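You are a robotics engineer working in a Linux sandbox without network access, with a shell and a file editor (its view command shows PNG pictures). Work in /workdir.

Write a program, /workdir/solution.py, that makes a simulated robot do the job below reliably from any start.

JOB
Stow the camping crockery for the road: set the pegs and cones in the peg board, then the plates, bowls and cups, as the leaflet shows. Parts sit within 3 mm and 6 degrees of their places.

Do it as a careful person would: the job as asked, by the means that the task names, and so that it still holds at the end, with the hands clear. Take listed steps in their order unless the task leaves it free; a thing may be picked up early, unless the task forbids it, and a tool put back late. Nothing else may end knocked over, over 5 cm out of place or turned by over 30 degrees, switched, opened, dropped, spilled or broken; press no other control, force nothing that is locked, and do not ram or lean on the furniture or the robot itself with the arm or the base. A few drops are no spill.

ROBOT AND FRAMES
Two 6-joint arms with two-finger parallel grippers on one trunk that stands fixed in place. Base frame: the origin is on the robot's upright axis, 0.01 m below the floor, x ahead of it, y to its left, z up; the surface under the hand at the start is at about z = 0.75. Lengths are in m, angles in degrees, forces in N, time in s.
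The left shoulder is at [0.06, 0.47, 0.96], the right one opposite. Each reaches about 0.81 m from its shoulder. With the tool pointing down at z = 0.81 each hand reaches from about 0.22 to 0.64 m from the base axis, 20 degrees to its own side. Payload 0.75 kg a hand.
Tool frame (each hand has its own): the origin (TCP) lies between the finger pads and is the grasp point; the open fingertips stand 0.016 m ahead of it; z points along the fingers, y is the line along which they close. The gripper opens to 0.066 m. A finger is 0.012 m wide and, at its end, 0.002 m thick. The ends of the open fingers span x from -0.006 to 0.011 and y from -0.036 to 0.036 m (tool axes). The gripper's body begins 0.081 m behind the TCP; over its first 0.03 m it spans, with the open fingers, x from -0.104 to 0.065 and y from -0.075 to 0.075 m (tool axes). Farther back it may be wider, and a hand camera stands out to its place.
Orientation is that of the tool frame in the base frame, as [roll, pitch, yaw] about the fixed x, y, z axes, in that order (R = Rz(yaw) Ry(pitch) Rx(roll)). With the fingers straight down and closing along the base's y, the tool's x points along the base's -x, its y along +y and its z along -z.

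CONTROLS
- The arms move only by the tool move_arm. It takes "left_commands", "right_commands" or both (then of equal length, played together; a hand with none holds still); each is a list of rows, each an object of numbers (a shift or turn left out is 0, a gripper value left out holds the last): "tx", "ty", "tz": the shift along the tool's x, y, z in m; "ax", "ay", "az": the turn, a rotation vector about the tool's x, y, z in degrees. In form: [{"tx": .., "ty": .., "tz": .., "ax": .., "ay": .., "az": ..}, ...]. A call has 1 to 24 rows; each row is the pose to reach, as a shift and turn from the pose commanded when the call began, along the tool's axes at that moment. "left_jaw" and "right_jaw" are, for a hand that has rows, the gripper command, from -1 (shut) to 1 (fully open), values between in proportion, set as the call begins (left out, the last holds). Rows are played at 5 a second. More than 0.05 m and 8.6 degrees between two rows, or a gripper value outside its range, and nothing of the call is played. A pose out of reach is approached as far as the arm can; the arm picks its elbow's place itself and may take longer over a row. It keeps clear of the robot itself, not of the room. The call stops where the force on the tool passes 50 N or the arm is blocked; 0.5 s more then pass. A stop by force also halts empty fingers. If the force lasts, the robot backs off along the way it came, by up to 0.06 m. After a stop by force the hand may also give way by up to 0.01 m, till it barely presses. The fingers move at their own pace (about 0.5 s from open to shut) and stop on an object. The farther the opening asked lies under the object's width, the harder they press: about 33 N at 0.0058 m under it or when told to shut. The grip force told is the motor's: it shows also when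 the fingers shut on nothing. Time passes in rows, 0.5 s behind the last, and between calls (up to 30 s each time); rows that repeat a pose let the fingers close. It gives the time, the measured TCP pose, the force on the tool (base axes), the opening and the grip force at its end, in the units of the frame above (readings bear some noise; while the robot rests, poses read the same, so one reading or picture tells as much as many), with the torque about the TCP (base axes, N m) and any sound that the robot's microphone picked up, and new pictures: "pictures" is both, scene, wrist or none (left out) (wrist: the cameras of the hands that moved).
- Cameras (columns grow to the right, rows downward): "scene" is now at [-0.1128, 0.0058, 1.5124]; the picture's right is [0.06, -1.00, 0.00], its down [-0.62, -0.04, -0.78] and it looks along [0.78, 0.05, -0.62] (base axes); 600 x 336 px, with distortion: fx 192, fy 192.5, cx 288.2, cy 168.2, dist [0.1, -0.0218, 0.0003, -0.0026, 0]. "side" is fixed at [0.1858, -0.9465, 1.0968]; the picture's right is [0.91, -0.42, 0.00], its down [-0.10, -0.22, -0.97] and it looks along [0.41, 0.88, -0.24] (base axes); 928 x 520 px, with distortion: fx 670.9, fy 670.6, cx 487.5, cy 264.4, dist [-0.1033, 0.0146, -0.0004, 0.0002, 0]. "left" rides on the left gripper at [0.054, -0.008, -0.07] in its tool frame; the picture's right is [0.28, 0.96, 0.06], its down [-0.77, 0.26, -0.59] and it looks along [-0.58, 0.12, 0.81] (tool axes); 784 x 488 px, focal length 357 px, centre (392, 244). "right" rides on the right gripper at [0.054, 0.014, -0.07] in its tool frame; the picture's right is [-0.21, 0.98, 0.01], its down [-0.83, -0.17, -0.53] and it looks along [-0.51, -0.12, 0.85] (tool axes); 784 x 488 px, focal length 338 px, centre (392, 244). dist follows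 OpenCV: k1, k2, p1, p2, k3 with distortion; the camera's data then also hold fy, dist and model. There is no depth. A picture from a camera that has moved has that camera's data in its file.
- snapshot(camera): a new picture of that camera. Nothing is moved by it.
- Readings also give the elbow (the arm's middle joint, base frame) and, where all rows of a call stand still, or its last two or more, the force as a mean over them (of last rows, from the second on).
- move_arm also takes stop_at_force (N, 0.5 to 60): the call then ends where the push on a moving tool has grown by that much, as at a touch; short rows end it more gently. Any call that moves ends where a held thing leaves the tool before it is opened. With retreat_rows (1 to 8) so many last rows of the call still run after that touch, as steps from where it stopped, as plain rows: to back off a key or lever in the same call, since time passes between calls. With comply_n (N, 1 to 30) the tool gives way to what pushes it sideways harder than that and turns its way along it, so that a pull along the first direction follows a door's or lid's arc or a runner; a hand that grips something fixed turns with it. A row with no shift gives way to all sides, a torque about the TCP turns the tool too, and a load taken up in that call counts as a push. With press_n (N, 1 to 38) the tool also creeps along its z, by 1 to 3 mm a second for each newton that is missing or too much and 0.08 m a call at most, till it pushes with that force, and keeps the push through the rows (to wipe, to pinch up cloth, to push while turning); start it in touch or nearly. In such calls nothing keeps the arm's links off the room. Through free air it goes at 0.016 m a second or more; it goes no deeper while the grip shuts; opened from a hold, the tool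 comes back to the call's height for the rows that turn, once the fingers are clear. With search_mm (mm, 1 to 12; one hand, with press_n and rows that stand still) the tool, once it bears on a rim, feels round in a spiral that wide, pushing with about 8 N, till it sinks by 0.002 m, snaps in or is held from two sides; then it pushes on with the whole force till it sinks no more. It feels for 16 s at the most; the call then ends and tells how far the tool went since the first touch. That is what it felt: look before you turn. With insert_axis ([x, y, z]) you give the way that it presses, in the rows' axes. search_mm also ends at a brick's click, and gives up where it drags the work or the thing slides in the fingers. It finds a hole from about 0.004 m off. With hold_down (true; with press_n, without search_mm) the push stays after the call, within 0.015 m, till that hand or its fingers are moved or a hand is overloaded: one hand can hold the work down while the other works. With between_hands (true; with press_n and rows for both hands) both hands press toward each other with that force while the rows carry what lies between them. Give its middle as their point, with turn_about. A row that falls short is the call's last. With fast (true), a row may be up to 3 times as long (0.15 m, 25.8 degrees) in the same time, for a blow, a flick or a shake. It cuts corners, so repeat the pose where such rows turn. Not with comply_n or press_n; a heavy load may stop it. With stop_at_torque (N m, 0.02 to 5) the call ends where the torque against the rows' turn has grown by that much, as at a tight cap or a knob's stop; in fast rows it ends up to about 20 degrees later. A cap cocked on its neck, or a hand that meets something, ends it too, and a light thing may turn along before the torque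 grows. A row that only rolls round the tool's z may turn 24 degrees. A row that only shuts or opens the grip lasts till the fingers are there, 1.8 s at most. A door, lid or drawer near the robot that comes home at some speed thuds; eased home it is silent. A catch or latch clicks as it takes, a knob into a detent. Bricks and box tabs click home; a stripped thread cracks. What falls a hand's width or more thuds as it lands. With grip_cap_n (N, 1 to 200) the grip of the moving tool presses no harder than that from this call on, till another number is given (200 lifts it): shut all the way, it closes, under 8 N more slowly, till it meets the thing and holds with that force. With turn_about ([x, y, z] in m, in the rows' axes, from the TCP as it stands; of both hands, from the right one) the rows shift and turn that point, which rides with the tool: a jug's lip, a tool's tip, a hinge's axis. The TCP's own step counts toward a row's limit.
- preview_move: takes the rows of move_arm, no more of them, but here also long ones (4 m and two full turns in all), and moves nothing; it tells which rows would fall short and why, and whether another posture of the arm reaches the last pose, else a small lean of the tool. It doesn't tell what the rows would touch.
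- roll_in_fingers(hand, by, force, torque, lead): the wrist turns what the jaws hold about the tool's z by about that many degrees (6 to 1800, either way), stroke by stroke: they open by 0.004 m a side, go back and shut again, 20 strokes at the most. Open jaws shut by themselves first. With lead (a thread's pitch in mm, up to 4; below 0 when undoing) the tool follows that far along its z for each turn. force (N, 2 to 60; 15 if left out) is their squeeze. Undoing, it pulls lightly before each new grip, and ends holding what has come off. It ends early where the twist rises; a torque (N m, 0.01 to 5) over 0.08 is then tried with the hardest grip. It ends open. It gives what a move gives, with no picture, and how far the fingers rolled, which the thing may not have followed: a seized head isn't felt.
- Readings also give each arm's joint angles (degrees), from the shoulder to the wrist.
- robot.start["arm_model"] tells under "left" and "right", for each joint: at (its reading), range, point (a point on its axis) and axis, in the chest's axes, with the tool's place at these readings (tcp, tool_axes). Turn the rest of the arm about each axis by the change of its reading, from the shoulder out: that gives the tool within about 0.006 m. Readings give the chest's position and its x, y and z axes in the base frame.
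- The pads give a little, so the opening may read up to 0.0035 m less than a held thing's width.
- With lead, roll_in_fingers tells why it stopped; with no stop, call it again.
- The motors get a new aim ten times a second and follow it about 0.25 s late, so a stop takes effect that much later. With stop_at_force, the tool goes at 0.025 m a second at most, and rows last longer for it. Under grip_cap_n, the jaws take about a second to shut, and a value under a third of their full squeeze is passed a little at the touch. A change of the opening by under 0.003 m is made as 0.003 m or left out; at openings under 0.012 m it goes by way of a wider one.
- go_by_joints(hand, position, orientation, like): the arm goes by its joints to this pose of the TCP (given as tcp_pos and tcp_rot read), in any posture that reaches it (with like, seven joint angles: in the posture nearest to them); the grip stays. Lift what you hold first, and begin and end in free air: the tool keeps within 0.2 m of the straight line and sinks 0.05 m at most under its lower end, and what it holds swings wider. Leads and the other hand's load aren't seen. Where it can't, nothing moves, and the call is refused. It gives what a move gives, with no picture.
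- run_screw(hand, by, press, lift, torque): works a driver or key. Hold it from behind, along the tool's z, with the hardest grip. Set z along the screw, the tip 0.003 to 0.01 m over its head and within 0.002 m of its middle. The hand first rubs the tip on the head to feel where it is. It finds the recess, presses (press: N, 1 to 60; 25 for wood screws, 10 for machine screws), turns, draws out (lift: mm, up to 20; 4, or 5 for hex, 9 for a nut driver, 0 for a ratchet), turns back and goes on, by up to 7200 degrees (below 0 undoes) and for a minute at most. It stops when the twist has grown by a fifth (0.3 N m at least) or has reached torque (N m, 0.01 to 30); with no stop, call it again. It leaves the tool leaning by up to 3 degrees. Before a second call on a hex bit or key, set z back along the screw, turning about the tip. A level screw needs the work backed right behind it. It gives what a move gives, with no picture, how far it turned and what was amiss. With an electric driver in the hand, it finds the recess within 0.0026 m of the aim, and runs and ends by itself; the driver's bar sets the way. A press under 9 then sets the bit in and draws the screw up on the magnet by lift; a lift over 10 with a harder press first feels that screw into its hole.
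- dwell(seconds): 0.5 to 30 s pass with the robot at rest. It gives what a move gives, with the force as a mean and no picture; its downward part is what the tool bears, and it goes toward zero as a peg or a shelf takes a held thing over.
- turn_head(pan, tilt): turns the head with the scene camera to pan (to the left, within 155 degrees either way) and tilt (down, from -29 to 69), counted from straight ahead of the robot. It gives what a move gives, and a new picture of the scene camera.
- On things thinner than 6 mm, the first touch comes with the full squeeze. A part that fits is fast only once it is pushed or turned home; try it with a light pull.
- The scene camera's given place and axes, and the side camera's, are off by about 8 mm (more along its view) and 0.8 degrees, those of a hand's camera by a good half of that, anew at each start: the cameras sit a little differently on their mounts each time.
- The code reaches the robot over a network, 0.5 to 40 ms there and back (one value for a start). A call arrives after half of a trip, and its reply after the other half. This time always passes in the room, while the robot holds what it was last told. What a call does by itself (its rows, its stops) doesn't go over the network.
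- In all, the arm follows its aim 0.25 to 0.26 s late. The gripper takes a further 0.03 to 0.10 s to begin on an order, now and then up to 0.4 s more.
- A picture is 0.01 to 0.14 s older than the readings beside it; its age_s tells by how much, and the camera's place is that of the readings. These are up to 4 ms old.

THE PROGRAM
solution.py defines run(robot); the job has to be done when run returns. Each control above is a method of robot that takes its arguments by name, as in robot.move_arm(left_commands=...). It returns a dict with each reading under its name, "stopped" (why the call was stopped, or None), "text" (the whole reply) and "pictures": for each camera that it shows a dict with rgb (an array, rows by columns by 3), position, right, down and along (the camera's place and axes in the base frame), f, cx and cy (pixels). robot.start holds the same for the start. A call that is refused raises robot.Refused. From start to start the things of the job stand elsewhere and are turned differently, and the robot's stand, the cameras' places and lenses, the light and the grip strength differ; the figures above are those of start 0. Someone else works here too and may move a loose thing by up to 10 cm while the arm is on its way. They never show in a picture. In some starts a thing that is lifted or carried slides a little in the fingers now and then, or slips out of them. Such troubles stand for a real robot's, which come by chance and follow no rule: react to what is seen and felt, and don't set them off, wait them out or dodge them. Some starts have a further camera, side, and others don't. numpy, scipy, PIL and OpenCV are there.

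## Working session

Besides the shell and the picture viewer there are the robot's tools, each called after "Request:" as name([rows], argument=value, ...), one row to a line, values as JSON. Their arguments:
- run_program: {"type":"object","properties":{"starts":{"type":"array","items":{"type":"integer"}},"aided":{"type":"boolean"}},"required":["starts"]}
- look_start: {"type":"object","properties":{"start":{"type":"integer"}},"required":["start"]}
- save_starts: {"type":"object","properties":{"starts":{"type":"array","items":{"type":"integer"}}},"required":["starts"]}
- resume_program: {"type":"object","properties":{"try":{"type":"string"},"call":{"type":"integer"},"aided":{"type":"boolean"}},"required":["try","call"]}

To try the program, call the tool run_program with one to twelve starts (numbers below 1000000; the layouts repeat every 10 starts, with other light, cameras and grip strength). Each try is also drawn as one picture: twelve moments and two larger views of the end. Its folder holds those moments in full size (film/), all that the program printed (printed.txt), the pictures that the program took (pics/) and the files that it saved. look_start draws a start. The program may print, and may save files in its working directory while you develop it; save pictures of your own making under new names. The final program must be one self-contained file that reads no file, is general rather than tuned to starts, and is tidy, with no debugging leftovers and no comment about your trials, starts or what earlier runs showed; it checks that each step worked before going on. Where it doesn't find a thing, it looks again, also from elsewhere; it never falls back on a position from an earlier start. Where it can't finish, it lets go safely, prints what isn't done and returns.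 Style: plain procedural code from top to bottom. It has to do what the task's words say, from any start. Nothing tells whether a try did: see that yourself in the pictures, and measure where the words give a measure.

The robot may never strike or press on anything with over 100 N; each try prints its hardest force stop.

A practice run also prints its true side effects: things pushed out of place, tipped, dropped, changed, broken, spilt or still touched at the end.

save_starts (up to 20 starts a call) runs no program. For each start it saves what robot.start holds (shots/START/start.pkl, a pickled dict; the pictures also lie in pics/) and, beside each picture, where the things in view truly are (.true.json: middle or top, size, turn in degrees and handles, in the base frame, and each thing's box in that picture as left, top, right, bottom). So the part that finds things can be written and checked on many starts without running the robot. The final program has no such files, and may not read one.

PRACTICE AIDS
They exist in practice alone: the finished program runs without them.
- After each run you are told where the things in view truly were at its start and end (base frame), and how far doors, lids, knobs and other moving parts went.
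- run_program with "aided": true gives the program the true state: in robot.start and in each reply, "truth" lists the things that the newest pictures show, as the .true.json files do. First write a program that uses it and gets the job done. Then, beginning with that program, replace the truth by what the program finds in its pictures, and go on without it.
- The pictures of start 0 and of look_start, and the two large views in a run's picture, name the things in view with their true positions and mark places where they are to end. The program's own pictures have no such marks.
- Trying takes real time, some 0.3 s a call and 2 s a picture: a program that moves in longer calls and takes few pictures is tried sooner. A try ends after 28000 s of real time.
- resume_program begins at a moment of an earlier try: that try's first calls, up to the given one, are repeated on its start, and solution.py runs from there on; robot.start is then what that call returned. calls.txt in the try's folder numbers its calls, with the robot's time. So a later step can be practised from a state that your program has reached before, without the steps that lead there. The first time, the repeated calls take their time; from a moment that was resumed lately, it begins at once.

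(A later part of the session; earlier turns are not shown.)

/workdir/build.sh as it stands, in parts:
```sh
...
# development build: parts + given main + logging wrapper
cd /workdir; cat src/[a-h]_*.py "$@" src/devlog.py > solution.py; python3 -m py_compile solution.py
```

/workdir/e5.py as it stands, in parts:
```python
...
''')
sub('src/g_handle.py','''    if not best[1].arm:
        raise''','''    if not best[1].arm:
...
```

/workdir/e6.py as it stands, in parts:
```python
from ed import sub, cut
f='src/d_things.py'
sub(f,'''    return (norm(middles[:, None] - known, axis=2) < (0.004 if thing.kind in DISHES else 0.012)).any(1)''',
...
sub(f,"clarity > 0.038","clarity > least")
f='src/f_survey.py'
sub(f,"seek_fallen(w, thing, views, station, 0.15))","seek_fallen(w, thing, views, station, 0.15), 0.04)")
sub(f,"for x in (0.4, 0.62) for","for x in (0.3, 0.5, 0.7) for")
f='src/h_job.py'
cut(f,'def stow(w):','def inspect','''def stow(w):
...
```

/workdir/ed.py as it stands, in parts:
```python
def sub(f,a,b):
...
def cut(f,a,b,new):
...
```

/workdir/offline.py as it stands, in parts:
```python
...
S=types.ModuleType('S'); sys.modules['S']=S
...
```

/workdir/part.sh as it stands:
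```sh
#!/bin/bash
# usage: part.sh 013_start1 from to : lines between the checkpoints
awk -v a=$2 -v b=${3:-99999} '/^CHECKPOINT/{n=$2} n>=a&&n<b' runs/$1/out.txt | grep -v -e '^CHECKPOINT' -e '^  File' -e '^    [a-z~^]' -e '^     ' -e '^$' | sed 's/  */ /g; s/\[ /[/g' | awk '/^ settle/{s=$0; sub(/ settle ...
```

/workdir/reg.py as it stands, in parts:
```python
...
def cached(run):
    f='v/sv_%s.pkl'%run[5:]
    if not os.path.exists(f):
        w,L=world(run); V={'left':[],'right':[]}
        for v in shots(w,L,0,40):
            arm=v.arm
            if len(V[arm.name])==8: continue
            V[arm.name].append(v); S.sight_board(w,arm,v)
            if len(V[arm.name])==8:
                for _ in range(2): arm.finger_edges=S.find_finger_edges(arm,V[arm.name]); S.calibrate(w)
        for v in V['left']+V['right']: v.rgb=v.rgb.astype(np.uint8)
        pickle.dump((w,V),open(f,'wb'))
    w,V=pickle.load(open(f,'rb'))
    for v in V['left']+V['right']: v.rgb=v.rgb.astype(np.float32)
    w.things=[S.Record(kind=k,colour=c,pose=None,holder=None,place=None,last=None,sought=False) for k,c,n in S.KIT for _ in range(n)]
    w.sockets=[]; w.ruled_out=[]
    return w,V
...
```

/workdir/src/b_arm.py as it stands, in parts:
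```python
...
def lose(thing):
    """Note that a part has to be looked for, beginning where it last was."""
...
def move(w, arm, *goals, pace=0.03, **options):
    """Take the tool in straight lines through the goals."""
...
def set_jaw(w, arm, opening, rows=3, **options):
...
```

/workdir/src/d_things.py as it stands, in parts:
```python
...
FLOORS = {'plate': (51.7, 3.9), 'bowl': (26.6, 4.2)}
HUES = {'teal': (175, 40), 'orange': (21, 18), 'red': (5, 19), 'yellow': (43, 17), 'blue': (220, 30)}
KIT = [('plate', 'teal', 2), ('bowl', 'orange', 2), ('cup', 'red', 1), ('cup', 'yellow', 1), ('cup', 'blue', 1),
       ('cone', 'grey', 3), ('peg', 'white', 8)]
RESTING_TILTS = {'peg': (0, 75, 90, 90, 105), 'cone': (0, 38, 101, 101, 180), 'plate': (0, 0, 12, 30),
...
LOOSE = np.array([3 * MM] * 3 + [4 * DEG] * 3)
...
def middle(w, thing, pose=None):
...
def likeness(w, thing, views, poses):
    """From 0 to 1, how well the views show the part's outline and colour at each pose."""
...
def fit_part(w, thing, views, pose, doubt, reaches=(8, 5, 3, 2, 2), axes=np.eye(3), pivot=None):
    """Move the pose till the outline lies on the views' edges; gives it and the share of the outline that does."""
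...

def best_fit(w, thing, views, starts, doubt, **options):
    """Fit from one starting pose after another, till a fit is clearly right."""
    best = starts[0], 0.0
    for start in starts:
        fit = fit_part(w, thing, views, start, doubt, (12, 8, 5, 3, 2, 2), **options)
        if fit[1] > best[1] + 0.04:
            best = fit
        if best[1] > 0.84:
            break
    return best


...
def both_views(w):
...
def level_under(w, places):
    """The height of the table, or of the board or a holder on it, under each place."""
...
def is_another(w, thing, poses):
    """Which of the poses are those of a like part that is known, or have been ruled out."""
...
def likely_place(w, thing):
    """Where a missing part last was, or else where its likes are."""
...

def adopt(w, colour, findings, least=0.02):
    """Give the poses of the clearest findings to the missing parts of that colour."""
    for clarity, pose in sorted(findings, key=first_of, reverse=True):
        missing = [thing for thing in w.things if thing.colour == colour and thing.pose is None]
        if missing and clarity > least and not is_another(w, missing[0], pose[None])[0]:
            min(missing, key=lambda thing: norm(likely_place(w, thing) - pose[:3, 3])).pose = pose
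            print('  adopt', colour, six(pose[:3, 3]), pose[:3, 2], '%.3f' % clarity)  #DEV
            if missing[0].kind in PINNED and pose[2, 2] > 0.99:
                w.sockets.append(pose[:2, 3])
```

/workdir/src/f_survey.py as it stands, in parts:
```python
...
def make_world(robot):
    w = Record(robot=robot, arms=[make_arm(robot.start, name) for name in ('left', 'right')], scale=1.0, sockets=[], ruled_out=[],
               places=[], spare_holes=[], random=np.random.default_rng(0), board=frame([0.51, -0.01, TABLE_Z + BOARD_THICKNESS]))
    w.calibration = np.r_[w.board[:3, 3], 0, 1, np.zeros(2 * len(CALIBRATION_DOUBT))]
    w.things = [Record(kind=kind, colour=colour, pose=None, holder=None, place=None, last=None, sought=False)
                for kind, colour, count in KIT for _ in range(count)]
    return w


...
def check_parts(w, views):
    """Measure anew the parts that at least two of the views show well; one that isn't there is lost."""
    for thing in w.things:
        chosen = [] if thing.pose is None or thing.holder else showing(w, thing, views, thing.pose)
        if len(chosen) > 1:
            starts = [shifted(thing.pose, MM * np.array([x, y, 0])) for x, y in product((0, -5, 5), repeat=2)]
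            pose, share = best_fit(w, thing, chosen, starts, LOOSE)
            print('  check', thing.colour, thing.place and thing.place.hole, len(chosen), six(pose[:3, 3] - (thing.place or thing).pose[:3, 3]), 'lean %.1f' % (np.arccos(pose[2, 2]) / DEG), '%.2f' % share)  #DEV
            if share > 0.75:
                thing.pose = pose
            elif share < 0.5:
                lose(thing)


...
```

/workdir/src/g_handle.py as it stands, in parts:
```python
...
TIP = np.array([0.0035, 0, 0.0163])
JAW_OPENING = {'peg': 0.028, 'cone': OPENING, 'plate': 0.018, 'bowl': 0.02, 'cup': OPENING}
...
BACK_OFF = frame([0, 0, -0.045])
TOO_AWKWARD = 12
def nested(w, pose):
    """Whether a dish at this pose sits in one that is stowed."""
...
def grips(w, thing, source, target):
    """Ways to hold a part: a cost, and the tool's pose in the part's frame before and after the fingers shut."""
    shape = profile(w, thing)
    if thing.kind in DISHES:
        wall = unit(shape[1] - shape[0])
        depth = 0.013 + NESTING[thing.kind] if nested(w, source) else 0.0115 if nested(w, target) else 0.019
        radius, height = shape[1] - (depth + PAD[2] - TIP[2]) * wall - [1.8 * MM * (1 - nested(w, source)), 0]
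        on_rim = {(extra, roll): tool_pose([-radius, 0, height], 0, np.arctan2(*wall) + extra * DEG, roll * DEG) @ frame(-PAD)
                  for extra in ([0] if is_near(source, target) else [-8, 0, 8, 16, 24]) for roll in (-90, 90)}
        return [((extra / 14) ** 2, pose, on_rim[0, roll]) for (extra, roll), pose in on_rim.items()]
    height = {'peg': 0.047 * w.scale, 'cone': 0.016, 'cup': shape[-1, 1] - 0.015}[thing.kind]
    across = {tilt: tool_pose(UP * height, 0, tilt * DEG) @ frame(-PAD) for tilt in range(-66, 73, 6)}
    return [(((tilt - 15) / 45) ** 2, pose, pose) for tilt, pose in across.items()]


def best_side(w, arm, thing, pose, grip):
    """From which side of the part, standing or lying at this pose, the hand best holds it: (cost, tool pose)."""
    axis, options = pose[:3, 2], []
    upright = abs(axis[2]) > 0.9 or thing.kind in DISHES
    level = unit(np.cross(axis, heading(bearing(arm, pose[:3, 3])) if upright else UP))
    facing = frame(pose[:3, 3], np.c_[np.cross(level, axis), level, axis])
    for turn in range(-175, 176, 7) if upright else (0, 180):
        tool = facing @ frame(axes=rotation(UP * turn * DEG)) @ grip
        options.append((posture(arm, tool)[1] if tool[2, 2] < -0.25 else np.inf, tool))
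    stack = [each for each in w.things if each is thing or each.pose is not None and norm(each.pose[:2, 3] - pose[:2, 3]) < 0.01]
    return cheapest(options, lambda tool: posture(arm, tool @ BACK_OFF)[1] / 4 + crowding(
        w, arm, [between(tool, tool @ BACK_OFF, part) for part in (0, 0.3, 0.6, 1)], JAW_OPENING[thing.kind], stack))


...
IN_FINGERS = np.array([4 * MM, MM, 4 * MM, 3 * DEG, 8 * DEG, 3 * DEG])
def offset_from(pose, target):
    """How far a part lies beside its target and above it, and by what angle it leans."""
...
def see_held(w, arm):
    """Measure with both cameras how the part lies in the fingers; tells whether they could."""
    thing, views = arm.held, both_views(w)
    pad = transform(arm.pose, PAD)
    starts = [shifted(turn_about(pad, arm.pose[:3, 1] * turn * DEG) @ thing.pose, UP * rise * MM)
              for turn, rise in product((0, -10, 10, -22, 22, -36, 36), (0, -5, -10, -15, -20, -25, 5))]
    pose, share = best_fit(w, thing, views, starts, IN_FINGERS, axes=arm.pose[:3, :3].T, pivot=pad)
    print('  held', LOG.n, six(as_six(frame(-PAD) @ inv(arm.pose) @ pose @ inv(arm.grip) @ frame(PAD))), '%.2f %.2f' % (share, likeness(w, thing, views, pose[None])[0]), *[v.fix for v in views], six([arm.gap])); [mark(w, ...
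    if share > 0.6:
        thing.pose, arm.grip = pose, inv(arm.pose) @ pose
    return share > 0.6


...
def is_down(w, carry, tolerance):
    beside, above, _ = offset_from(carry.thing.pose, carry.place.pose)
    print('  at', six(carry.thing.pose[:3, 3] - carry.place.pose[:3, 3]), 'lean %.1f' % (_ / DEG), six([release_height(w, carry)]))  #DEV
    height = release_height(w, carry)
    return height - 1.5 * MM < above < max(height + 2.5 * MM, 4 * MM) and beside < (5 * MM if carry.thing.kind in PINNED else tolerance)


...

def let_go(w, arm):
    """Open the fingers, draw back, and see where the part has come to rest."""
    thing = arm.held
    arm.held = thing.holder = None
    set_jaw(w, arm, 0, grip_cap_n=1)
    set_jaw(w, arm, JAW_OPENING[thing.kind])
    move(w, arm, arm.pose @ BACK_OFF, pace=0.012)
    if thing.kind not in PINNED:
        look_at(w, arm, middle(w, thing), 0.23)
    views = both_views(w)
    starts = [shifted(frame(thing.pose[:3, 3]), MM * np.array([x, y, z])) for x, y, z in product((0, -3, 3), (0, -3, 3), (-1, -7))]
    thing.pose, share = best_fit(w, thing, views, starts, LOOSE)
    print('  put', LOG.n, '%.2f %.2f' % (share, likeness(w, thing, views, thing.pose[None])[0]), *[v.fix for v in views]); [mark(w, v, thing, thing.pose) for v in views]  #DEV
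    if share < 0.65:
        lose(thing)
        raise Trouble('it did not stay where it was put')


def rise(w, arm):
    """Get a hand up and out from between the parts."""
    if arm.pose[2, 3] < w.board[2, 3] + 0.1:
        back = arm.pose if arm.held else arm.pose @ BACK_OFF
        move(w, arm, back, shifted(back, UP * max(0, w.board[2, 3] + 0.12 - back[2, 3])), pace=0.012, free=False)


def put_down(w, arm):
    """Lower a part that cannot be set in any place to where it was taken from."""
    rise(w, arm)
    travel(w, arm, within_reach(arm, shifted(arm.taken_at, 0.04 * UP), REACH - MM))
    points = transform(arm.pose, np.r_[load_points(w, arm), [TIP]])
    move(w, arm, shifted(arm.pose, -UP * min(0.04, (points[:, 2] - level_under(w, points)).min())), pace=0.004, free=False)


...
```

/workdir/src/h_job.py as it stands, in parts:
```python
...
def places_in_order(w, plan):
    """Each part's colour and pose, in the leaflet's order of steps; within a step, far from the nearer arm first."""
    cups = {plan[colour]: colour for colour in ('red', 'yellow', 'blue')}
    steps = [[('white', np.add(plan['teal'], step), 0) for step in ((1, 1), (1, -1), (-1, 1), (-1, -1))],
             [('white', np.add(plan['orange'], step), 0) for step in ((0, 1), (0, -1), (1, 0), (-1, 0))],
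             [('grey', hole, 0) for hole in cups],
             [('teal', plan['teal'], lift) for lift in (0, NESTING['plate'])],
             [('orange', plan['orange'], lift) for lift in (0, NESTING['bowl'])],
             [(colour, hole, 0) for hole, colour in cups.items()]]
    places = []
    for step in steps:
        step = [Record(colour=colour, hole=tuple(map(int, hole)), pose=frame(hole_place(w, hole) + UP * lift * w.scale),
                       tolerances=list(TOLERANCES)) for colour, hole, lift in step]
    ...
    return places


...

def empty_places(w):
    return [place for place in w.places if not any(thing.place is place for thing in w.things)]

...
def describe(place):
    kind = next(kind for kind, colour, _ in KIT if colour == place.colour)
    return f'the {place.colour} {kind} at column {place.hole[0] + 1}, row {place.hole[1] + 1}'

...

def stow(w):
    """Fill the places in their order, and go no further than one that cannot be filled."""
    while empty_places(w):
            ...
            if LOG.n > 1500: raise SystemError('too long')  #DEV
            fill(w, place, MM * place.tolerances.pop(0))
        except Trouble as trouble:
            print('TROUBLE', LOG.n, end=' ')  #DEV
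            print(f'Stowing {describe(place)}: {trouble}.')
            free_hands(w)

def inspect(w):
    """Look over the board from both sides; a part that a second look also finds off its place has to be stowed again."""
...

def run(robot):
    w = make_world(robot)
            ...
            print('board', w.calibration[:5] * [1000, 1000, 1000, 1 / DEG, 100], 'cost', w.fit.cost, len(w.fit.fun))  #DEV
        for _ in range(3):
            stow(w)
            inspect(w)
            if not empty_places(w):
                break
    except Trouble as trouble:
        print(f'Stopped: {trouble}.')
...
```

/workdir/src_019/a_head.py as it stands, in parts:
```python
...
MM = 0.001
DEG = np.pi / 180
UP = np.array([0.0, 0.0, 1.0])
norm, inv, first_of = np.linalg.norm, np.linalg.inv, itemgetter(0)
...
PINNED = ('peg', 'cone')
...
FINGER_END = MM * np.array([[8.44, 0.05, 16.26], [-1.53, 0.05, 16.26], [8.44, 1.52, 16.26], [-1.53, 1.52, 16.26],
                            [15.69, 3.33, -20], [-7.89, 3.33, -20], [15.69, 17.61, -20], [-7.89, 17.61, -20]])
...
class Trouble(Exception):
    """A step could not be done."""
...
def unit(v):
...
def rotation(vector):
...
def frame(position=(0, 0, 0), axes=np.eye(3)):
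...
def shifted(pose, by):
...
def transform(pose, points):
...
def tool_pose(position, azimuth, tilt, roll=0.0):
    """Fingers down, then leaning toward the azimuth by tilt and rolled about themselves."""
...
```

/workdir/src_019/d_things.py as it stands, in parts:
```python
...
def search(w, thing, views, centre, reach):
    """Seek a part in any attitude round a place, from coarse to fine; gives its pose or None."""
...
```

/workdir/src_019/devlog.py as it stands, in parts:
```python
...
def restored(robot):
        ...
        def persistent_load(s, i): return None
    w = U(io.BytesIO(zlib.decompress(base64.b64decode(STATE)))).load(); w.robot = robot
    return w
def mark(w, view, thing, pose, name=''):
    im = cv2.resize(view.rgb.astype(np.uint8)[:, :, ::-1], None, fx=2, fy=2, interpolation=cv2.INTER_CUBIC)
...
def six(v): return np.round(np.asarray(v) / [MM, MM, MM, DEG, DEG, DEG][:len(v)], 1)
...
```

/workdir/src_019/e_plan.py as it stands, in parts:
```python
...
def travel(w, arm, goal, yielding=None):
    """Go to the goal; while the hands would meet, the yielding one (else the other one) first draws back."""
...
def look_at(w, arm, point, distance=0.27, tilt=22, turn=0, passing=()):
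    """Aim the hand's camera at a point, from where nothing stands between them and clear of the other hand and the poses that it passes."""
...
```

```bash
cd /workdir && grep -e '^board' runs/021_start7/out.txt; ./part.sh 021_start7 470 870 | grep -e adopt -e CARRY -e REST -e TROUBLE -e shut -e 'before grip' -e '^ put' | cut -c1-110 | head -34; python3 crop.py 4 400 runs/021_start7/m0541_?.jpg runs/021_start7/m0560_?.jpg
```

```text
board [518.31 -25.42 756.39  -4.69 101.84] cost 172.08200363305454 194
CARRY 473 teal (1, 2) left direct cost 0.8 from [523. 365.7 738.1] tilt 31 cpu 0.2
 before grip 476 [1. 0.1 -0.1 0.1 -0.1 -0. ] 1.00 0.59s[2.5 0.3 0.8]s[0.4 0.8 -0.3]
 shut 479 [2.7] 32.9 [0.7 -0.6 0.6 0.4 -0.3 -0.7]
TROUBLE 485 Stowing the teal plate at column 2, row 3: it slipped out of the fingers.
 adopt teal [530. 324.8 737.8] [0. -0. 1.] 0.520
CARRY 492 teal (1, 2) left direct cost 0.8 from [530. 324.8 737.8] tilt 31 cpu 0.1
 before grip 496 [1.6 0.4 0.3 0.1 -0.1 0. ] 1.00 0.59s[1.6 0.9 1.6]s[0.2 -0.6 -0.2]
 shut 499 [2.7] 33.2 [-0.1 -1.3 -0.2 0.2 -0.5 -0.7]
 put 541 0.97 0.75 3+7[-0.2 -0.2 -0. ] 0+7[0.6 0.4 0.1]
 REST teal [-0.7 2.8 1.9] lean 4.1 board [10.7 -4.8 -0.9]
CARRY 541 teal (1, 2) left direct cost 1.1 from [564.4 53.4 765.5] tilt 27 cpu 0.1
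 before grip 545 [0. -0.1 -0.4 0.1 0.1 -0. ] 1.00 0.38s[1.2 -0.4 1.1]
 shut 547 [6.6] 32.7 [2.1 -2.4 1.9 -0.3 -0.5 -0.5]
TROUBLE held 616 it does not go into its place
TROUBLE held 694 it does not go into its place
 put 766 0.94 0.77 2+8[-0.1 -0.3 0.2] 0+7[0.4 0.4 -0.2]
 REST teal [-1.1 -4.6 -1.4] lean 3.1 board [10.7 -5. -1. ]
CARRY 766 teal (1, 2) left direct cost 1.3 from [563.3 48.8 764. ] tilt 30 cpu 0.2
 before grip 770 [-0.5 0.1 0.4 0. 0. 0. ] 0.96 0.35s[1. -0.6 1. ]
 shut 772 [6.2] 32.1 [2.8 -1.4 1.2 -0.3 -0.6 -0.1]
 put 791 0.97 0.73 0+6[-0.2 -0.7 -0.1] 0+5[0.2 0.3 -0.2]
 REST teal [0.9 -1.1 0.7] lean 1.3 board [10.4 -5. -1. ]
CARRY 791 orange (4, 2) right direct cost 0.3 from [662.9 -290.1 737.7] tilt 20 cpu 0.1
 before grip 794 [-0.4 0.1 0.2 0. 0.1 0. ] 0.99 0.72s[-0.6 1.2 -0.1]
 shut 796 [2.7] 32.8 [0.2 1.3 0.3 0.1 -0.1 0.1]
 put 816 1.00 0.69 4+7[-0.4 -0.2 0.3] 0+8[0.3 0.3 -0. ]
 REST orange [1.9 0.7 0.7] lean 0.2 board [10.6 -4.7 -0.9]
CARRY 816 orange (4, 2) right direct cost 0.3 from [550.5 -115.7 757.1] tilt 21 cpu 0.0
 before grip 819 [-0.2 -0.2 0.6 -0.1 0.1 0. ] 0.99 0.73s[0.5 0.3 1. ]
 shut 821 [2.7] 33.2 [1.2 -0.4 1. 0. -0. -0. ]
 put 849 1.00 0.69 4+7[-0.5 -0. 0.5] 0+8[0.5 0.4 -0. ]
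 REST orange [-0.4 0.4 0.7] lean 0.1 board [10.5 -4.5 -0.9]
CARRY 849 orange (4, 2) right direct cost 1.4 from [780.5 -392.2 737.9] tilt 28 cpu 0.1
 before grip 852 [-0.2 0.1 -0.4 -0.1 0.2 -0. ] 0.98 0.68s[-1. 0.8 -2.8]s[-0.4 1.9 -0.3]s[0.2 0.6 0.8]
```

View /workdir/v/a.png

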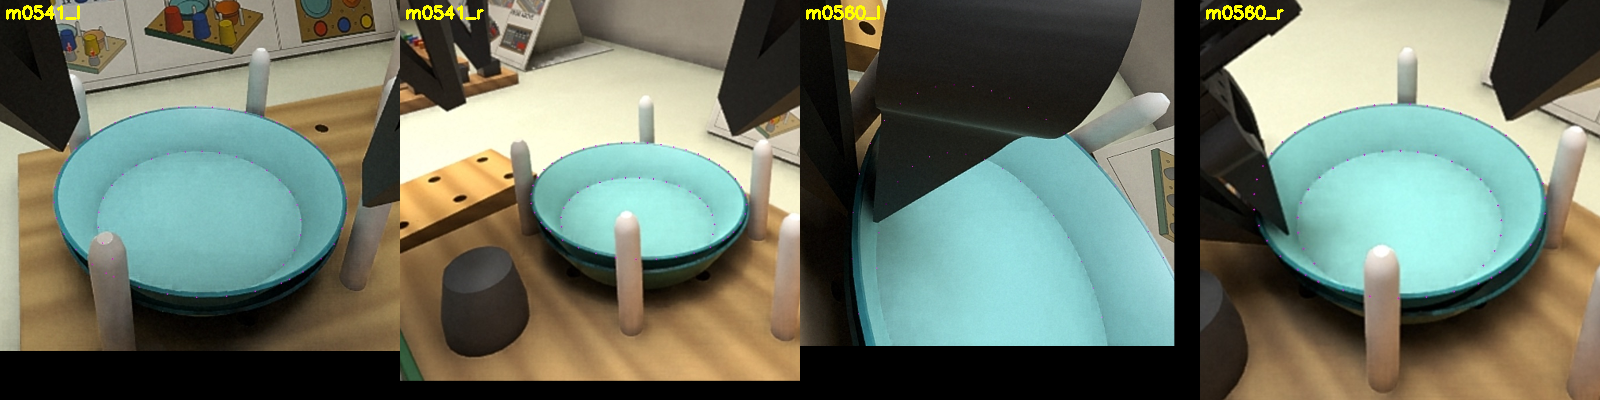

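```bash
cd /workdir; cat > lean.py <<'E'
import glob,re,sys,numpy as np
R={'teal':[], 'orange':[]}
for f in sorted(sum((glob.glob('runs/%s_start*/out.txt'%a) for a in sys.argv[1:]),[])):
    if '020_start12' in f or '020_start19' in f or '020_start9' in f: continue
    for blk in open(f).read().split('CARRY')[1:]:
        c=blk.split()[1]; m=re.search(r'REST \w+ \[(.*?)\] lean (\S+)',blk); a=re.findall(r'  at \[(.*?)\] lean (\S+) \[(.*?)\]',blk)
        if c in R and m:
            gap=float(re.search(r'shut \d+ \[(.*?)\]',blk)[1]); kind='stack' if gap>4.5 else 'first' if 'inf' in a[-1][2] else 'second'
            v=np.array(m[1].split(),float); R[c].append((kind,np.hypot(*v[:2]),float(m[2]),len(a)))
for c in R:
    for k in ('first','second','stack'):
        print(c,k,' '.join('%.1f/%.1f/%d'%r[1:] for r in sorted(R[c]) if r[0]==k))
E
python3 lean.py 019 020 021; ./part.sh 021_start7 492 541 | grep -e '^ at' | cut -c1-50
```

```text
teal first 0.2/0.9/3 0.4/0.7/3 0.4/0.2/3 0.4/0.2/4 0.5/0.4/2 0.6/0.4/5 0.7/0.9/3 0.8/1.0/2 0.8/1.0/2 0.9/0.1/2 0.9/0.2/3 1.0/0.1/3 1.1/0.2/2 1.3/1.0/3 1.3/0.3/5 1.4/0.1/3 1.4/0.1/3 1.6/0.2/4 1.8/0.1/2 1.8/0.2/4 2.3/0.2/3 2.5/1.0/4 2.6/0.1/6 5.0/0.8/3
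teal second 0.3/1.9/3 0.7/0.9/8 0.7/1.2/4 0.8/0.6/2 0.9/1.1/5 0.9/0.6/6 1.1/1.7/5 1.1/0.9/5 1.2/1.1/4 1.5/0.6/2 1.5/1.0/2 1.6/1.1/2 1.7/0.4/5 1.8/0.8/5 1.9/2.7/4 2.2/1.0/4 2.2/1.0/4 2.5/0.2/3 2.9/4.1/6 3.0/0.7/4
teal stack 0.0/0.2/4 0.6/0.1/2 0.7/0.5/3 0.9/0.1/2 1.1/0.5/2 1.3/0.3/3 1.4/1.3/3 1.6/1.0/3 4.7/3.1/23
orange first 0.0/0.0/2 0.3/0.1/3 0.4/0.1/3 0.6/0.1/4 0.6/0.1/4 0.6/0.1/3 0.6/0.1/3 0.7/0.0/2 0.7/0.0/3 0.7/0.1/2 0.8/0.0/4 0.8/0.1/2 1.0/0.1/4 1.2/0.1/4 1.2/0.1/3 1.2/0.1/2 1.3/0.2/4 1.4/0.0/3 1.6/0.1/3 1.6/0.1/4 1.9/0.1/6 1.9/0.1/3 1.9/0.0/5 2.0/0.2/2 2.2/0.0/5 2.6/0.1/4 2.8/0.1/2
orange second 0.0/0.1/5 0.1/0.1/3 0.2/0.1/2 0.2/0.2/5 0.4/0.1/4 0.4/0.1/3 0.8/0.2/3 0.8/0.2/2 0.8/0.2/3 0.8/0.2/2 0.9/0.0/5 1.0/0.1/2 1.0/0.1/4 1.1/0.1/3 1.2/0.1/4 1.2/0.3/4 1.3/0.2/3 1.5/0.2/3 1.8/0.2/4 4.9/0.1/2
orange stack 0.6/0.1/5
```

```bash
cd /workdir && cat > e7.py <<'E'
from ed import sub, cut
f='src/d_things.py'
cut(f,'def adopt(',None,'''def adopt(w, colour, findings, least=0.02):
    """Give the missing parts of that colour the poses of the clearest findings, one for each spot."""
    clearer = []
    for clarity, pose in sorted(findings, key=first_of, reverse=True):
        missing = [thing for thing in w.things if thing.colour == colour and thing.pose is None]
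        if not missing or clarity < least:
            return
        thing = min(missing, key=lambda each: norm(likely_place(w, each) - pose[:3, 3]))
        spot = middle(w, thing, pose)
        if all(norm(spot - other) > 0.022 for other in clearer) and not is_another(w, thing, pose[None])[0]:
            thing.pose = pose
            print('  adopt', colour, six(pose[:3, 3]), pose[:3, 2], '%.3f' % clarity)  #DEV
            if thing.kind in PINNED and pose[2, 2] > 0.99:
                w.sockets.append(pose[:2, 3])
        clearer.append(spot)
''')
sub(f,'''def best_fit(w, thing, views, starts, doubt, **options):
    """Fit from one starting pose after another, till a fit is clearly right."""''','''def best_fit(w, thing, views, starts, doubt, enough=0.84, **options):
    """Fit from one starting pose after another, till enough of the outline lies on edges."""''')
sub(f,"if best[1] > 0.84:","if best[1] > enough:")
f='src/f_survey.py'
sub(f,'''            starts = [shifted(thing.pose, MM * np.array([x, y, 0])) for x, y in product((0, -5, 5), repeat=2)]
            pose, share = best_fit(w, thing, chosen, starts, LOOSE)
''','''            shifts = [[0, 0, 0], [0, 0, 7], [0, 0, 14], [-5, 0, 0], [5, 0, 0], [0, -5, 0], [0, 5, 0]]
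            pose, share = best_fit(w, thing, chosen, [shifted(thing.pose, shift) for shift in MM * np.array(shifts)], LOOSE)
''')
sub(f,"'%.2f' % share)  #DEV\n            if share > 0.75:","'%.2f' % fit_part(w, thing, chosen, thing.pose, LOOSE / 4, (3, 2))[1], '%.2f' % share)  #DEV\n            if share > 0.8:")
sub(f,"elif share < 0.5:","elif fit_part(w, thing, chosen, thing.pose, LOOSE / 4, (3, 2))[1] < 0.42:")
f='src/g_handle.py'
sub(f,"else [-8, 0, 8, 16, 24])","else range(-8, 41, 8))")
sub(f,"return [((extra / 14) ** 2, pose,","return [(min((extra / 14) ** 2, abs(extra) / 8), pose,")
sub(f,'''        tool = facing @ frame(axes=rotation(UP * turn * DEG)) @ grip
''','''        tool = facing @ frame(axes=rotation(UP * turn * DEG)) @ grip
        if not upright:
            tips = transform(tool, FINGER_END[:2])
            tool = shifted(tool, UP * max(0, (level_under(w, tips) - tips[:, 2]).max() + 1.5 * MM))
''')
sub(f,'''    pose, share = best_fit(w, thing, views, starts, IN_FINGERS, axes=arm.pose[:3, :3].T, pivot=pad)
''','''    pose, share = best_fit(w, thing, views, starts, IN_FINGERS, axes=arm.pose[:3, :3].T, pivot=pad)
    if thing.kind in PINNED:
        starts = [pose @ frame(UP * along * MM) for along in (0, -6, -12, -18)]
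        pose, share = best_fit(w, thing, views, starts, IN_FINGERS, 0.96, axes=arm.pose[:3, :3].T, pivot=pad)
''')
sub(f,"    return height - 1.5 * MM < above < max(height + 2.5 * MM, 4 * MM) and","    ceiling = max(height + 2.5 * MM, np.clip(5 * tolerance, 4 * MM, 9 * MM))\n    return height - 1.5 * MM < above < ceiling and")
cut(f,'def let_go(','def rise(','''def see_at_rest(w, arm, thing):
    """Measure with both cameras where a part has come to rest."""
    if thing.kind not in PINNED:
        look_at(w, arm, middle(w, thing), 0.23)
    views = both_views(w)
    starts = [shifted(frame(thing.pose[:3, 3]), MM * np.array([x, y, z])) for x, y, z in product((0, -3, 3), (0, -3, 3), (-1, -7))]
    thing.pose, share = best_fit(w, thing, views, starts, LOOSE)
    print('  put', LOG.n, '%.2f %.2f' % (share, likeness(w, thing, views, thing.pose[None])[0]), *[v.fix for v in views]); [mark(w, v, thing, thing.pose) for v in views]  #DEV
    if share < 0.65:
        lose(thing)
        raise Trouble('it did not stay where it was put')


def let_go(w, arm):
    """Ease the squeeze, open the fingers and draw back."""
    thing = arm.held
    arm.held = thing.holder = None
    set_jaw(w, arm, 0, grip_cap_n=1)
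    set_jaw(w, arm, JAW_OPENING[thing.kind])
    move(w, arm, arm.pose @ BACK_OFF, pace=0.012)
    see_at_rest(w, arm, thing)


def press_level(w, arm, thing, target):
    """With the fingertips, push down the high side of a dish that leans in the one under it."""
    radius, height = MM * w.scale * np.array(FLOORS[thing.kind])
    spot = shifted(target, UP * (height - 4 * MM) - (radius - 0.014) * unit(thing.pose[:3, 2] * [1, 1, 0]))
    cost, goal = min((best_side(w, arm, thing, spot, tool_pose(0 * UP, 0, tilt * DEG) @ frame(-TIP)) for tilt in range(0, 46, 9)), key=first_of)
    print('  press', LOG.n, 'cost %.1f' % cost, six(thing.pose[:3, 3] - target[:3, 3]), thing.pose[:3, 2])  #DEV
    if cost < TOO_AWKWARD:
        set_jaw(w, arm, 0)
        travel(w, arm, shifted(goal, 0.035 * UP))
        move(w, arm, goal, shifted(goal, 0.035 * UP), pace=0.003, free=False)
        see_at_rest(w, arm, thing)


''')
sub(f,'''        put_down(w, arm)
    let_go(w, arm)
''','''        put_down(w, arm)
    let_go(w, arm)
    if nested(w, carry.place.pose) and offset_from(carry.thing.pose, carry.place.pose)[2] > 2.2 * DEG:
        press_level(w, arm, carry.thing, carry.place.pose)
''')
f='src/h_job.py'
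sub(f,'''def empty_places(w):
    return [place for place in w.places if not any(thing.place is place for thing in w.things)]''','''def empty_places(w):
    return [place for place in w.places if not any(thing.place is place for thing in w.things)]''')
sub(f,"step = [Record(colour=colour, hole=","step = [Record(kind=KIT[colour][0], colour=colour, hole=")
sub(f,'''    kind = next(kind for kind, colour, _ in KIT if colour == place.colour)
    return f'the {place.colour} {kind} at''','''    return f'the {place.colour} {place.kind} at''')
s=open(f).read(); i=s.index('def stow(w)'); j=s.index('def inspect'); k=s.index('def run(')
open(f,'w').write(s[:i]+s[j:k]+s[i:j]+s[k:])
sub(f,'''"""Fill the places in their order, and go no further than one that cannot be filled."""''','''"""Fill the places in their order, inspecting after each kind of part; go no further than a place that cannot be filled."""''')
sub(f,'''place.tolerances.pop(0))
''','''place.tolerances.pop(0))
            if all(other.kind != place.kind for other in empty_places(w)):
                inspect(w)
''')
sub(f,'''        for _ in range(3):
            stow(w)
            inspect(w)
            if not empty_places(w):
                break
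''','''        stow(w)
''')
sub('src/d_things.py','''KIT = [('plate', 'teal', 2), ('bowl', 'orange', 2), ('cup', 'red', 1), ('cup', 'yellow', 1), ('cup', 'blue', 1),
       ('cone', 'grey', 3), ('peg', 'white', 8)]''','''KIT = {'teal': ('plate', 2), 'orange': ('bowl', 2), 'red': ('cup', 1), 'yellow': ('cup', 1), 'blue': ('cup', 1),
       'grey': ('cone', 3), 'white': ('peg', 8)}''')
sub('src/f_survey.py',"for kind, colour, count in KIT for","for colour, (kind, count) in KIT.items() for")
sub('reg.py',"for k,c,n in S.KIT for","for c,(k,n) in S.KIT.items() for")
sub('src/devlog.py',"w.robot = robot\n","w.robot = robot\n    for p in w.places: p.kind = KIT[p.colour][0]\n")
E
python3 e7.py; cat > src/x_press.py <<'E'


_stow = stow
def stow(w):
    place = empty_places(w)[0]; t = [t for t in w.things if t.kind == 'plate' and not t.place][0]
    press_level(w, w.arms[0], t, place.pose); print('AFTER', six(t.pose[:3, 3] - place.pose[:3, 3]), t.pose[:3, 2] / DEG)
    _stow(w)
E
./resume.sh runs/021_start7 541 src/x_press.py
```

```text
(no output)
```

Request:
resume_program(try="021_start7", call=541)

```text
start 7: the program ran to its end; ended at 823 s after 0 calls; force stops 0; side effects: none; picture: runs/022_start7/film.png
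truly, at the start (base frame, m): 
truly, at the end (base frame, m): 

real time 0 cpu 0
```

```bash
cd /workdir && ls && ls src && tail -40 runs/022_start7/out.txt; ls runs/022_start7; wc -l src/*.py
```

```text
__pycache__
an1.py
an10.py
an11.py
an12.py
an13.py
an14.py
an15.py
an16.py
an17.py
an18.py
an19.py
an2.py
an20.py
an21.py
an22.py
an23.py
an24.py
an25.py
an26.py
an27.py
an28.py
an29.py
an3.py
an30.py
an31.py
an4.py
an5.py
an6.py
an7.py
an8.py
an9.py
build.sh
cal.pkl
crop.py
dry.py
dsum.sh
e1.py
e2.py
e3.py
e4.py
e5.py
e6.py
e7.py
ed.py
gaps.py
held.py
lean.py
logs.py
mont.py
mounts.pkl
offline.py
part.sh
pics
reg.py
rel.py
replay.py
resume.sh
runs
shots
solution.py
src
src_013
src_019
start0
strip.py
summ.sh
v
a_head.py
b_arm.py
c_see.py
d_things.py
devlog.py
drops.py
e_plan.py
exp1.py
exp2.py
exp3.py
exp4.py
f_survey.py
g_handle.py
h_job.py
t1.py
t2.py
t3.py
t4.py
x_press.py
Traceback (most recent call last):
  File "solution.py", line 1740, in run
    try: _run(LOG)
         ~~~~^^^^^
  File "solution.py", line 1665, in run
    w = make_world(robot)
  File "solution.py", line 1172, in make_world
    w = Record(robot=robot, arms=[make_arm(robot.start, name) for name in ('left', 'right')], scale=1.0, sockets=[], ruled_out=[],
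                                  ~~~~~~~~^^^^^^^^^^^^^^^^^^^
  File "solution.py", line 124, in make_arm
    arm.mount = arm.given_mount = inv(arm.reading) @ camera_frame(start['pictures'][name])
                                                                  ~~~~~~~~~~~~~~~~~^^^^^^
KeyError: 'left'

calls.txt
film
film.png
log.pkl
out.txt
pics
printed.txt
solution.py
    99 src/a_head.py
   202 src/b_arm.py
   252 src/c_see.py
   369 src/d_things.py
    53 src/devlog.py
    24 src/drops.py
   158 src/e_plan.py
    39 src/exp1.py
    55 src/exp2.py
    57 src/exp3.py
    54 src/exp4.py
   158 src/f_survey.py
   319 src/g_handle.py
   126 src/h_job.py
    37 src/t1.py
    54 src/t2.py
    33 src/t3.py
    18 src/t4.py
     7 src/x_press.py
  2114 total
```

```bash
cd /workdir && cat resume.sh build.sh src/devlog.py src/x_press.py src/drops.py && cat src/h_job.py
```

```text
#!/bin/bash
# usage: resume.sh rundir call main.py
cd /workdir; ./build.sh $3
python3 - <<PY
import base64,zlib
open('solution.py','a').write("FIRST = $2\nSTATE = %r\n"%base64.b64encode(zlib.compress(open('$1/state_$2.pkl','rb').read())).decode())
PY
#!/bin/bash
# development build: parts + given main + logging wrapper
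cd /workdir; cat src/[a-h]_*.py "$@" src/devlog.py > solution.py; python3 -m py_compile solution.py


# ---- development wrapper (not part of the final program)
import pickle as _pk, time as _tm
_run = run
class _Log:
    def __init__(s, robot):
        s.r = robot; s.Refused = robot.Refused; s.start = robot.start; s.f = open('log.pkl', 'wb'); s.n = globals().get('FIRST', 0)
        s.save('start', {}, robot.start)
    def save(s, name, k, r):
        d = dict(r); d['pictures'] = {c: {a: (b if a != 'rgb' else int(b[::7, ::7].sum())) for a, b in p.items()} for c, p in r.get('pictures', {}).items()}
        _pk.dump((name, k, d), s.f); s.f.flush()
    def __getattr__(s, name):
        def call(**k):
            try:
                r = getattr(s.r, name)(**k)
            except s.Refused as e:
                _pk.dump((name, k, {'refused': str(e), 'pictures': {}}), s.f); s.n += 1; print('REFUSED', e); raise
            s.n += 1; s.save(name, k, r); return r
        return call
def checkpoint(w, note=''):
    import copy, zlib
    class P(_pk.Pickler):
        def persistent_id(s, o):
            return 1 if o is w.robot or isinstance(o, np.ndarray) and o.size > 5000 else None
    with open('state_%d.pkl' % LOG.n, 'wb') as f: P(f).dump(w)
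    print('CHECKPOINT', LOG.n, note)
def restored(robot):
    import base64, io, zlib
    class U(_pk.Unpickler):
        def persistent_load(s, i): return None
    w = U(io.BytesIO(zlib.decompress(base64.b64decode(STATE)))).load(); w.robot = robot
    for p in w.places: p.kind = KIT[p.colour][0]
    return w
def mark(w, view, thing, pose, name=''):
    im = cv2.resize(view.rgb.astype(np.uint8)[:, :, ::-1], None, fx=2, fy=2, interpolation=cv2.INTER_CUBIC)
    if pose is not None:
        p, px, n = outline(w, thing, view, pose[None], 60)
        for q, m in zip(px[0], n[0]):
            if norm(m) > .5 and abs(q).max() < 3000: cv2.circle(im, tuple(int(round(c)) for c in q * 2 + .5), 1, (255, 0, 255), -1)
    cv2.imwrite('m%04d_%s%s.jpg' % (LOG.n, view.arm.name[0], name), im[::-1, ::-1])
def six(v): return np.round(np.asarray(v) / [MM, MM, MM, DEG, DEG, DEG][:len(v)], 1)
def run(robot):
    global LOG
    t = _tm.time(); c = _tm.process_time()
    LOG = _Log(robot)
    import contextlib, traceback
    with open('out.txt', 'w', buffering=1) as f, contextlib.redirect_stdout(f):
        np.set_printoptions(suppress=True, precision=2, linewidth=200)
        try: _run(LOG)
        except Exception: print(traceback.format_exc())
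    print(''.join(open('out.txt').readlines()[-1:])[-200:], end='')
    print('real time', round(_tm.time() - t), 'cpu', round(_tm.process_time() - c))


_stow = stow
def stow(w):
    place = empty_places(w)[0]; t = [t for t in w.things if t.kind == 'plate' and not t.place][0]
    press_level(w, w.arms[0], t, place.pose); print('AFTER', six(t.pose[:3, 3] - place.pose[:3, 3]), t.pose[:3, 2] / DEG)
    _stow(w)


# ---- development: let go of parts on the way, to practise the recovery
DROPS = None
KINDS = {'peg': 8, 'cone': 3, 'plate': 2, 'bowl': 2, 'cup': 3}
_travel, _follow, _take = travel, follow, take
def take(w, carry):
    global DROPS, RNG, COUNT
    if DROPS is None:
        RNG = np.random.default_rng(int(abs(w.calibration[5]) * 1e6)); COUNT = dict.fromkeys(PROFILES, 0)
        DROPS = {k: 1 + RNG.integers(n) for k, n in KINDS.items()}
    _take(w, carry)
    COUNT[carry.thing.kind] += 1
    carry.arm.doomed = DROPS.get(carry.thing.kind) == COUNT[carry.thing.kind]
def follow(w, arm, path, free=True):
    if arm.held and free and getattr(arm, 'doomed', False) and len(path) > 10:
        arm.doomed = False
        k = int(len(path) * RNG.uniform(0, 0.9) ** 2) + 1
        _follow(w, arm, path[:k], free)
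        print('DROP', LOG.n, arm.held.kind, six(arm.held.pose[:3, 3] - w.board[:3, 3]))
        for jaw in (min(1, 2 * (arm.gap + 0.012) / OPENING - 1), -1):
            w.robot.move_arm(**{arm.name + '_commands': [{}] * 4, arm.name + '_jaw': jaw})
        send(w, arm, [arm.command])
    _follow(w, arm, path, free)


# ---------------------------------------------------------------- the job

# How far off its place (mm) a part may be measured after each further try.
TOLERANCES = (1.9, 1.9, 2.1, 2.3, 2.5, 2.7, 2.9, 3)


def places_in_order(w, plan):
    """Each part's colour and pose, in the leaflet's order of steps; within a step, far from the nearer arm first."""
    cups = {plan[colour]: colour for colour in ('red', 'yellow', 'blue')}
    steps = [[('white', np.add(plan['teal'], step), 0) for step in ((1, 1), (1, -1), (-1, 1), (-1, -1))],
             [('white', np.add(plan['orange'], step), 0) for step in ((0, 1), (0, -1), (1, 0), (-1, 0))],
             [('grey', hole, 0) for hole in cups],
             [('teal', plan['teal'], lift) for lift in (0, NESTING['plate'])],
             [('orange', plan['orange'], lift) for lift in (0, NESTING['bowl'])],
             [(colour, hole, 0) for hole, colour in cups.items()]]
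    places = []
    for step in steps:
        step = [Record(kind=KIT[colour][0], colour=colour, hole=tuple(map(int, hole)), pose=frame(hole_place(w, hole) + UP * lift * w.scale),
                       tolerances=list(TOLERANCES)) for colour, hole, lift in step]
        shoulder = w.arms[int(np.mean([place.hole[0] for place in step]) > 2.5)].shoulder
        places += sorted(step, key=lambda place: -norm((place.pose[:3, 3] - shoulder)[:2]))
    return places


def sits_well(thing, place, tolerance):
    """Whether the part's foot and a point higher on its axis both lie within tolerance of their places."""
    misses = transform(thing.pose, np.outer([0, 0.03], UP)) - transform(place.pose, np.outer([0, 0.03], UP))
    return norm(misses * [1, 1, 0.67], axis=1).max() < tolerance and offset_from(thing.pose, place.pose)[2] < 4.5 * DEG


def empty_places(w):
    return [place for place in w.places if not any(thing.place is place for thing in w.things)]


def fill(w, place, tolerance):
    """One try at bringing a part to the place."""
    for thing in w.things:
        if thing.pose is None and not thing.sought:
            find_again(w, thing)
    things = [thing for thing in w.things if thing.colour == place.colour and not thing.place and thing.pose is not None]
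    things = [thing for thing in things if offset_from(thing.pose, place.pose)[0] < 0.02] or things
    if not things:
        raise Trouble('the part was not found')
    if sits_well(things[0], place, tolerance):
        things[0].place = place
        return
    t0 = _tm.process_time()  #DEV
    carry = plan_step(w, things, place)
    print('CARRY', LOG.n, place.colour, place.hole, carry.arm.name, 'direct' if carry.place is place else 'relay', 'cost %.1f' % carry.cost, 'from', six(carry.thing.pose[:3, 3]), 'tilt %.0f' % (np.arccos(-carry.take[2, 2]) / DEG), 'cpu %.1f' % (_tm.process_time() - t0))  #DEV
    carry_out(w, carry)
    print('  REST', place.colour, six(carry.thing.pose[:3, 3] - carry.place.pose[:3, 3]), 'lean %.1f' % (offset_from(carry.thing.pose, carry.place.pose)[2] / DEG), 'board', six(as_six(w.board) - np.r_[w.calibration[:3], 0, 0, w.calibration[3]])[[0, 1, 5]])  #DEV
    for other in w.things:
        if other.place and other.colour == place.colour and sits_well(carry.thing, other.place, 2 * MM):
            lose(other)
    if sits_well(carry.thing, place, tolerance):
        carry.thing.place = place


def describe(place):
    return f'the {place.colour} {place.kind} at column {place.hole[0] + 1}, row {place.hole[1] + 1}'


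def free_hands(w):
    """After a failed step, put down what is held and get both hands up."""
    for arm, step in product(w.arms, (put_down, let_go, rise)):
        try:
            if arm.held or step is rise:
                step(w, arm)
        except Trouble as trouble:
            print(f'Freeing the {arm.name} hand: {trouble}.')


def inspect(w):
    """Look over the board from both sides; a part that a second look also finds off its place has to be stowed again."""
    checkpoint(w, 'end')  #DEV
    for arm in w.arms:
        check_parts(w, find_board(w, look_round(w, arm, hole_place(w, (2.5 - 1.2 * arm.side, 1.3)))))
    for thing in w.things:
        if thing.place and not sits_well(thing, thing.place, 3 * MM):
            print('DOUBT', thing.colour)  #DEV
            check_parts(w, anchored(w, look_round(w, nearer_arm(w, thing.pose[:3, 3]), thing.pose[:3, 3], 0.24)))
        if thing.place and not sits_well(thing, thing.place, 3 * MM):
            thing.place = None


def stow(w):
    """Fill the places in their order, inspecting after each kind of part; go no further than a place that cannot be filled."""
    while empty_places(w):
        place = empty_places(w)[0]
        if not place.tolerances:
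            if 'DROPS' in globals() and place.colour != 'white': print('NOT FILLED', describe(place)); w.places = [p for p in w.places if p.colour != place.colour or any(t.place is p for t in w.things)]; continue  #DEV
            raise Trouble(f'{describe(place)} could not be stowed')
        try:
            checkpoint(w, place.colour)  #DEV
            if LOG.n > 1500: raise SystemError('too long')  #DEV
            fill(w, place, MM * place.tolerances.pop(0))
            if all(other.kind != place.kind for other in empty_places(w)):
                inspect(w)
        except Trouble as trouble:
            print('TROUBLE', LOG.n, end=' ')  #DEV
            print(f'Stowing {describe(place)}: {trouble}.')
            free_hands(w)


def run(robot):
    w = make_world(robot)
    if 'STATE' in globals(): w = restored(robot)  #DEV
    try:
        if not w.places:  #DEV_IF
            w.places = places_in_order(w, first_look(w))
            w.spare_holes = [Record(pose=frame(hole_place(w, (col, 0)))) for col in (2, 3, 1, 4)]
            print([(p.colour[0], *p.hole) for p in w.places[11:]], [t.colour for t in w.things if t.pose is None])  #DEV
            print('board', w.calibration[:5] * [1000, 1000, 1000, 1 / DEG, 100], 'cost', w.fit.cost, len(w.fit.fun))  #DEV
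        stow(w)
    except Trouble as trouble:
        print(f'Stopped: {trouble}.')
    free_hands(w)
    for arm in w.arms:
        try:
            park(w, arm)
        except Trouble as trouble:
            print(f'Drawing back the {arm.name} hand: {trouble}.')
    left_over = [describe(place) for place in empty_places(w)] if w.places else ['everything']
    print('Not stowed: ' + '; '.join(left_over) + '.' if left_over else 'Everything is stowed.')
```

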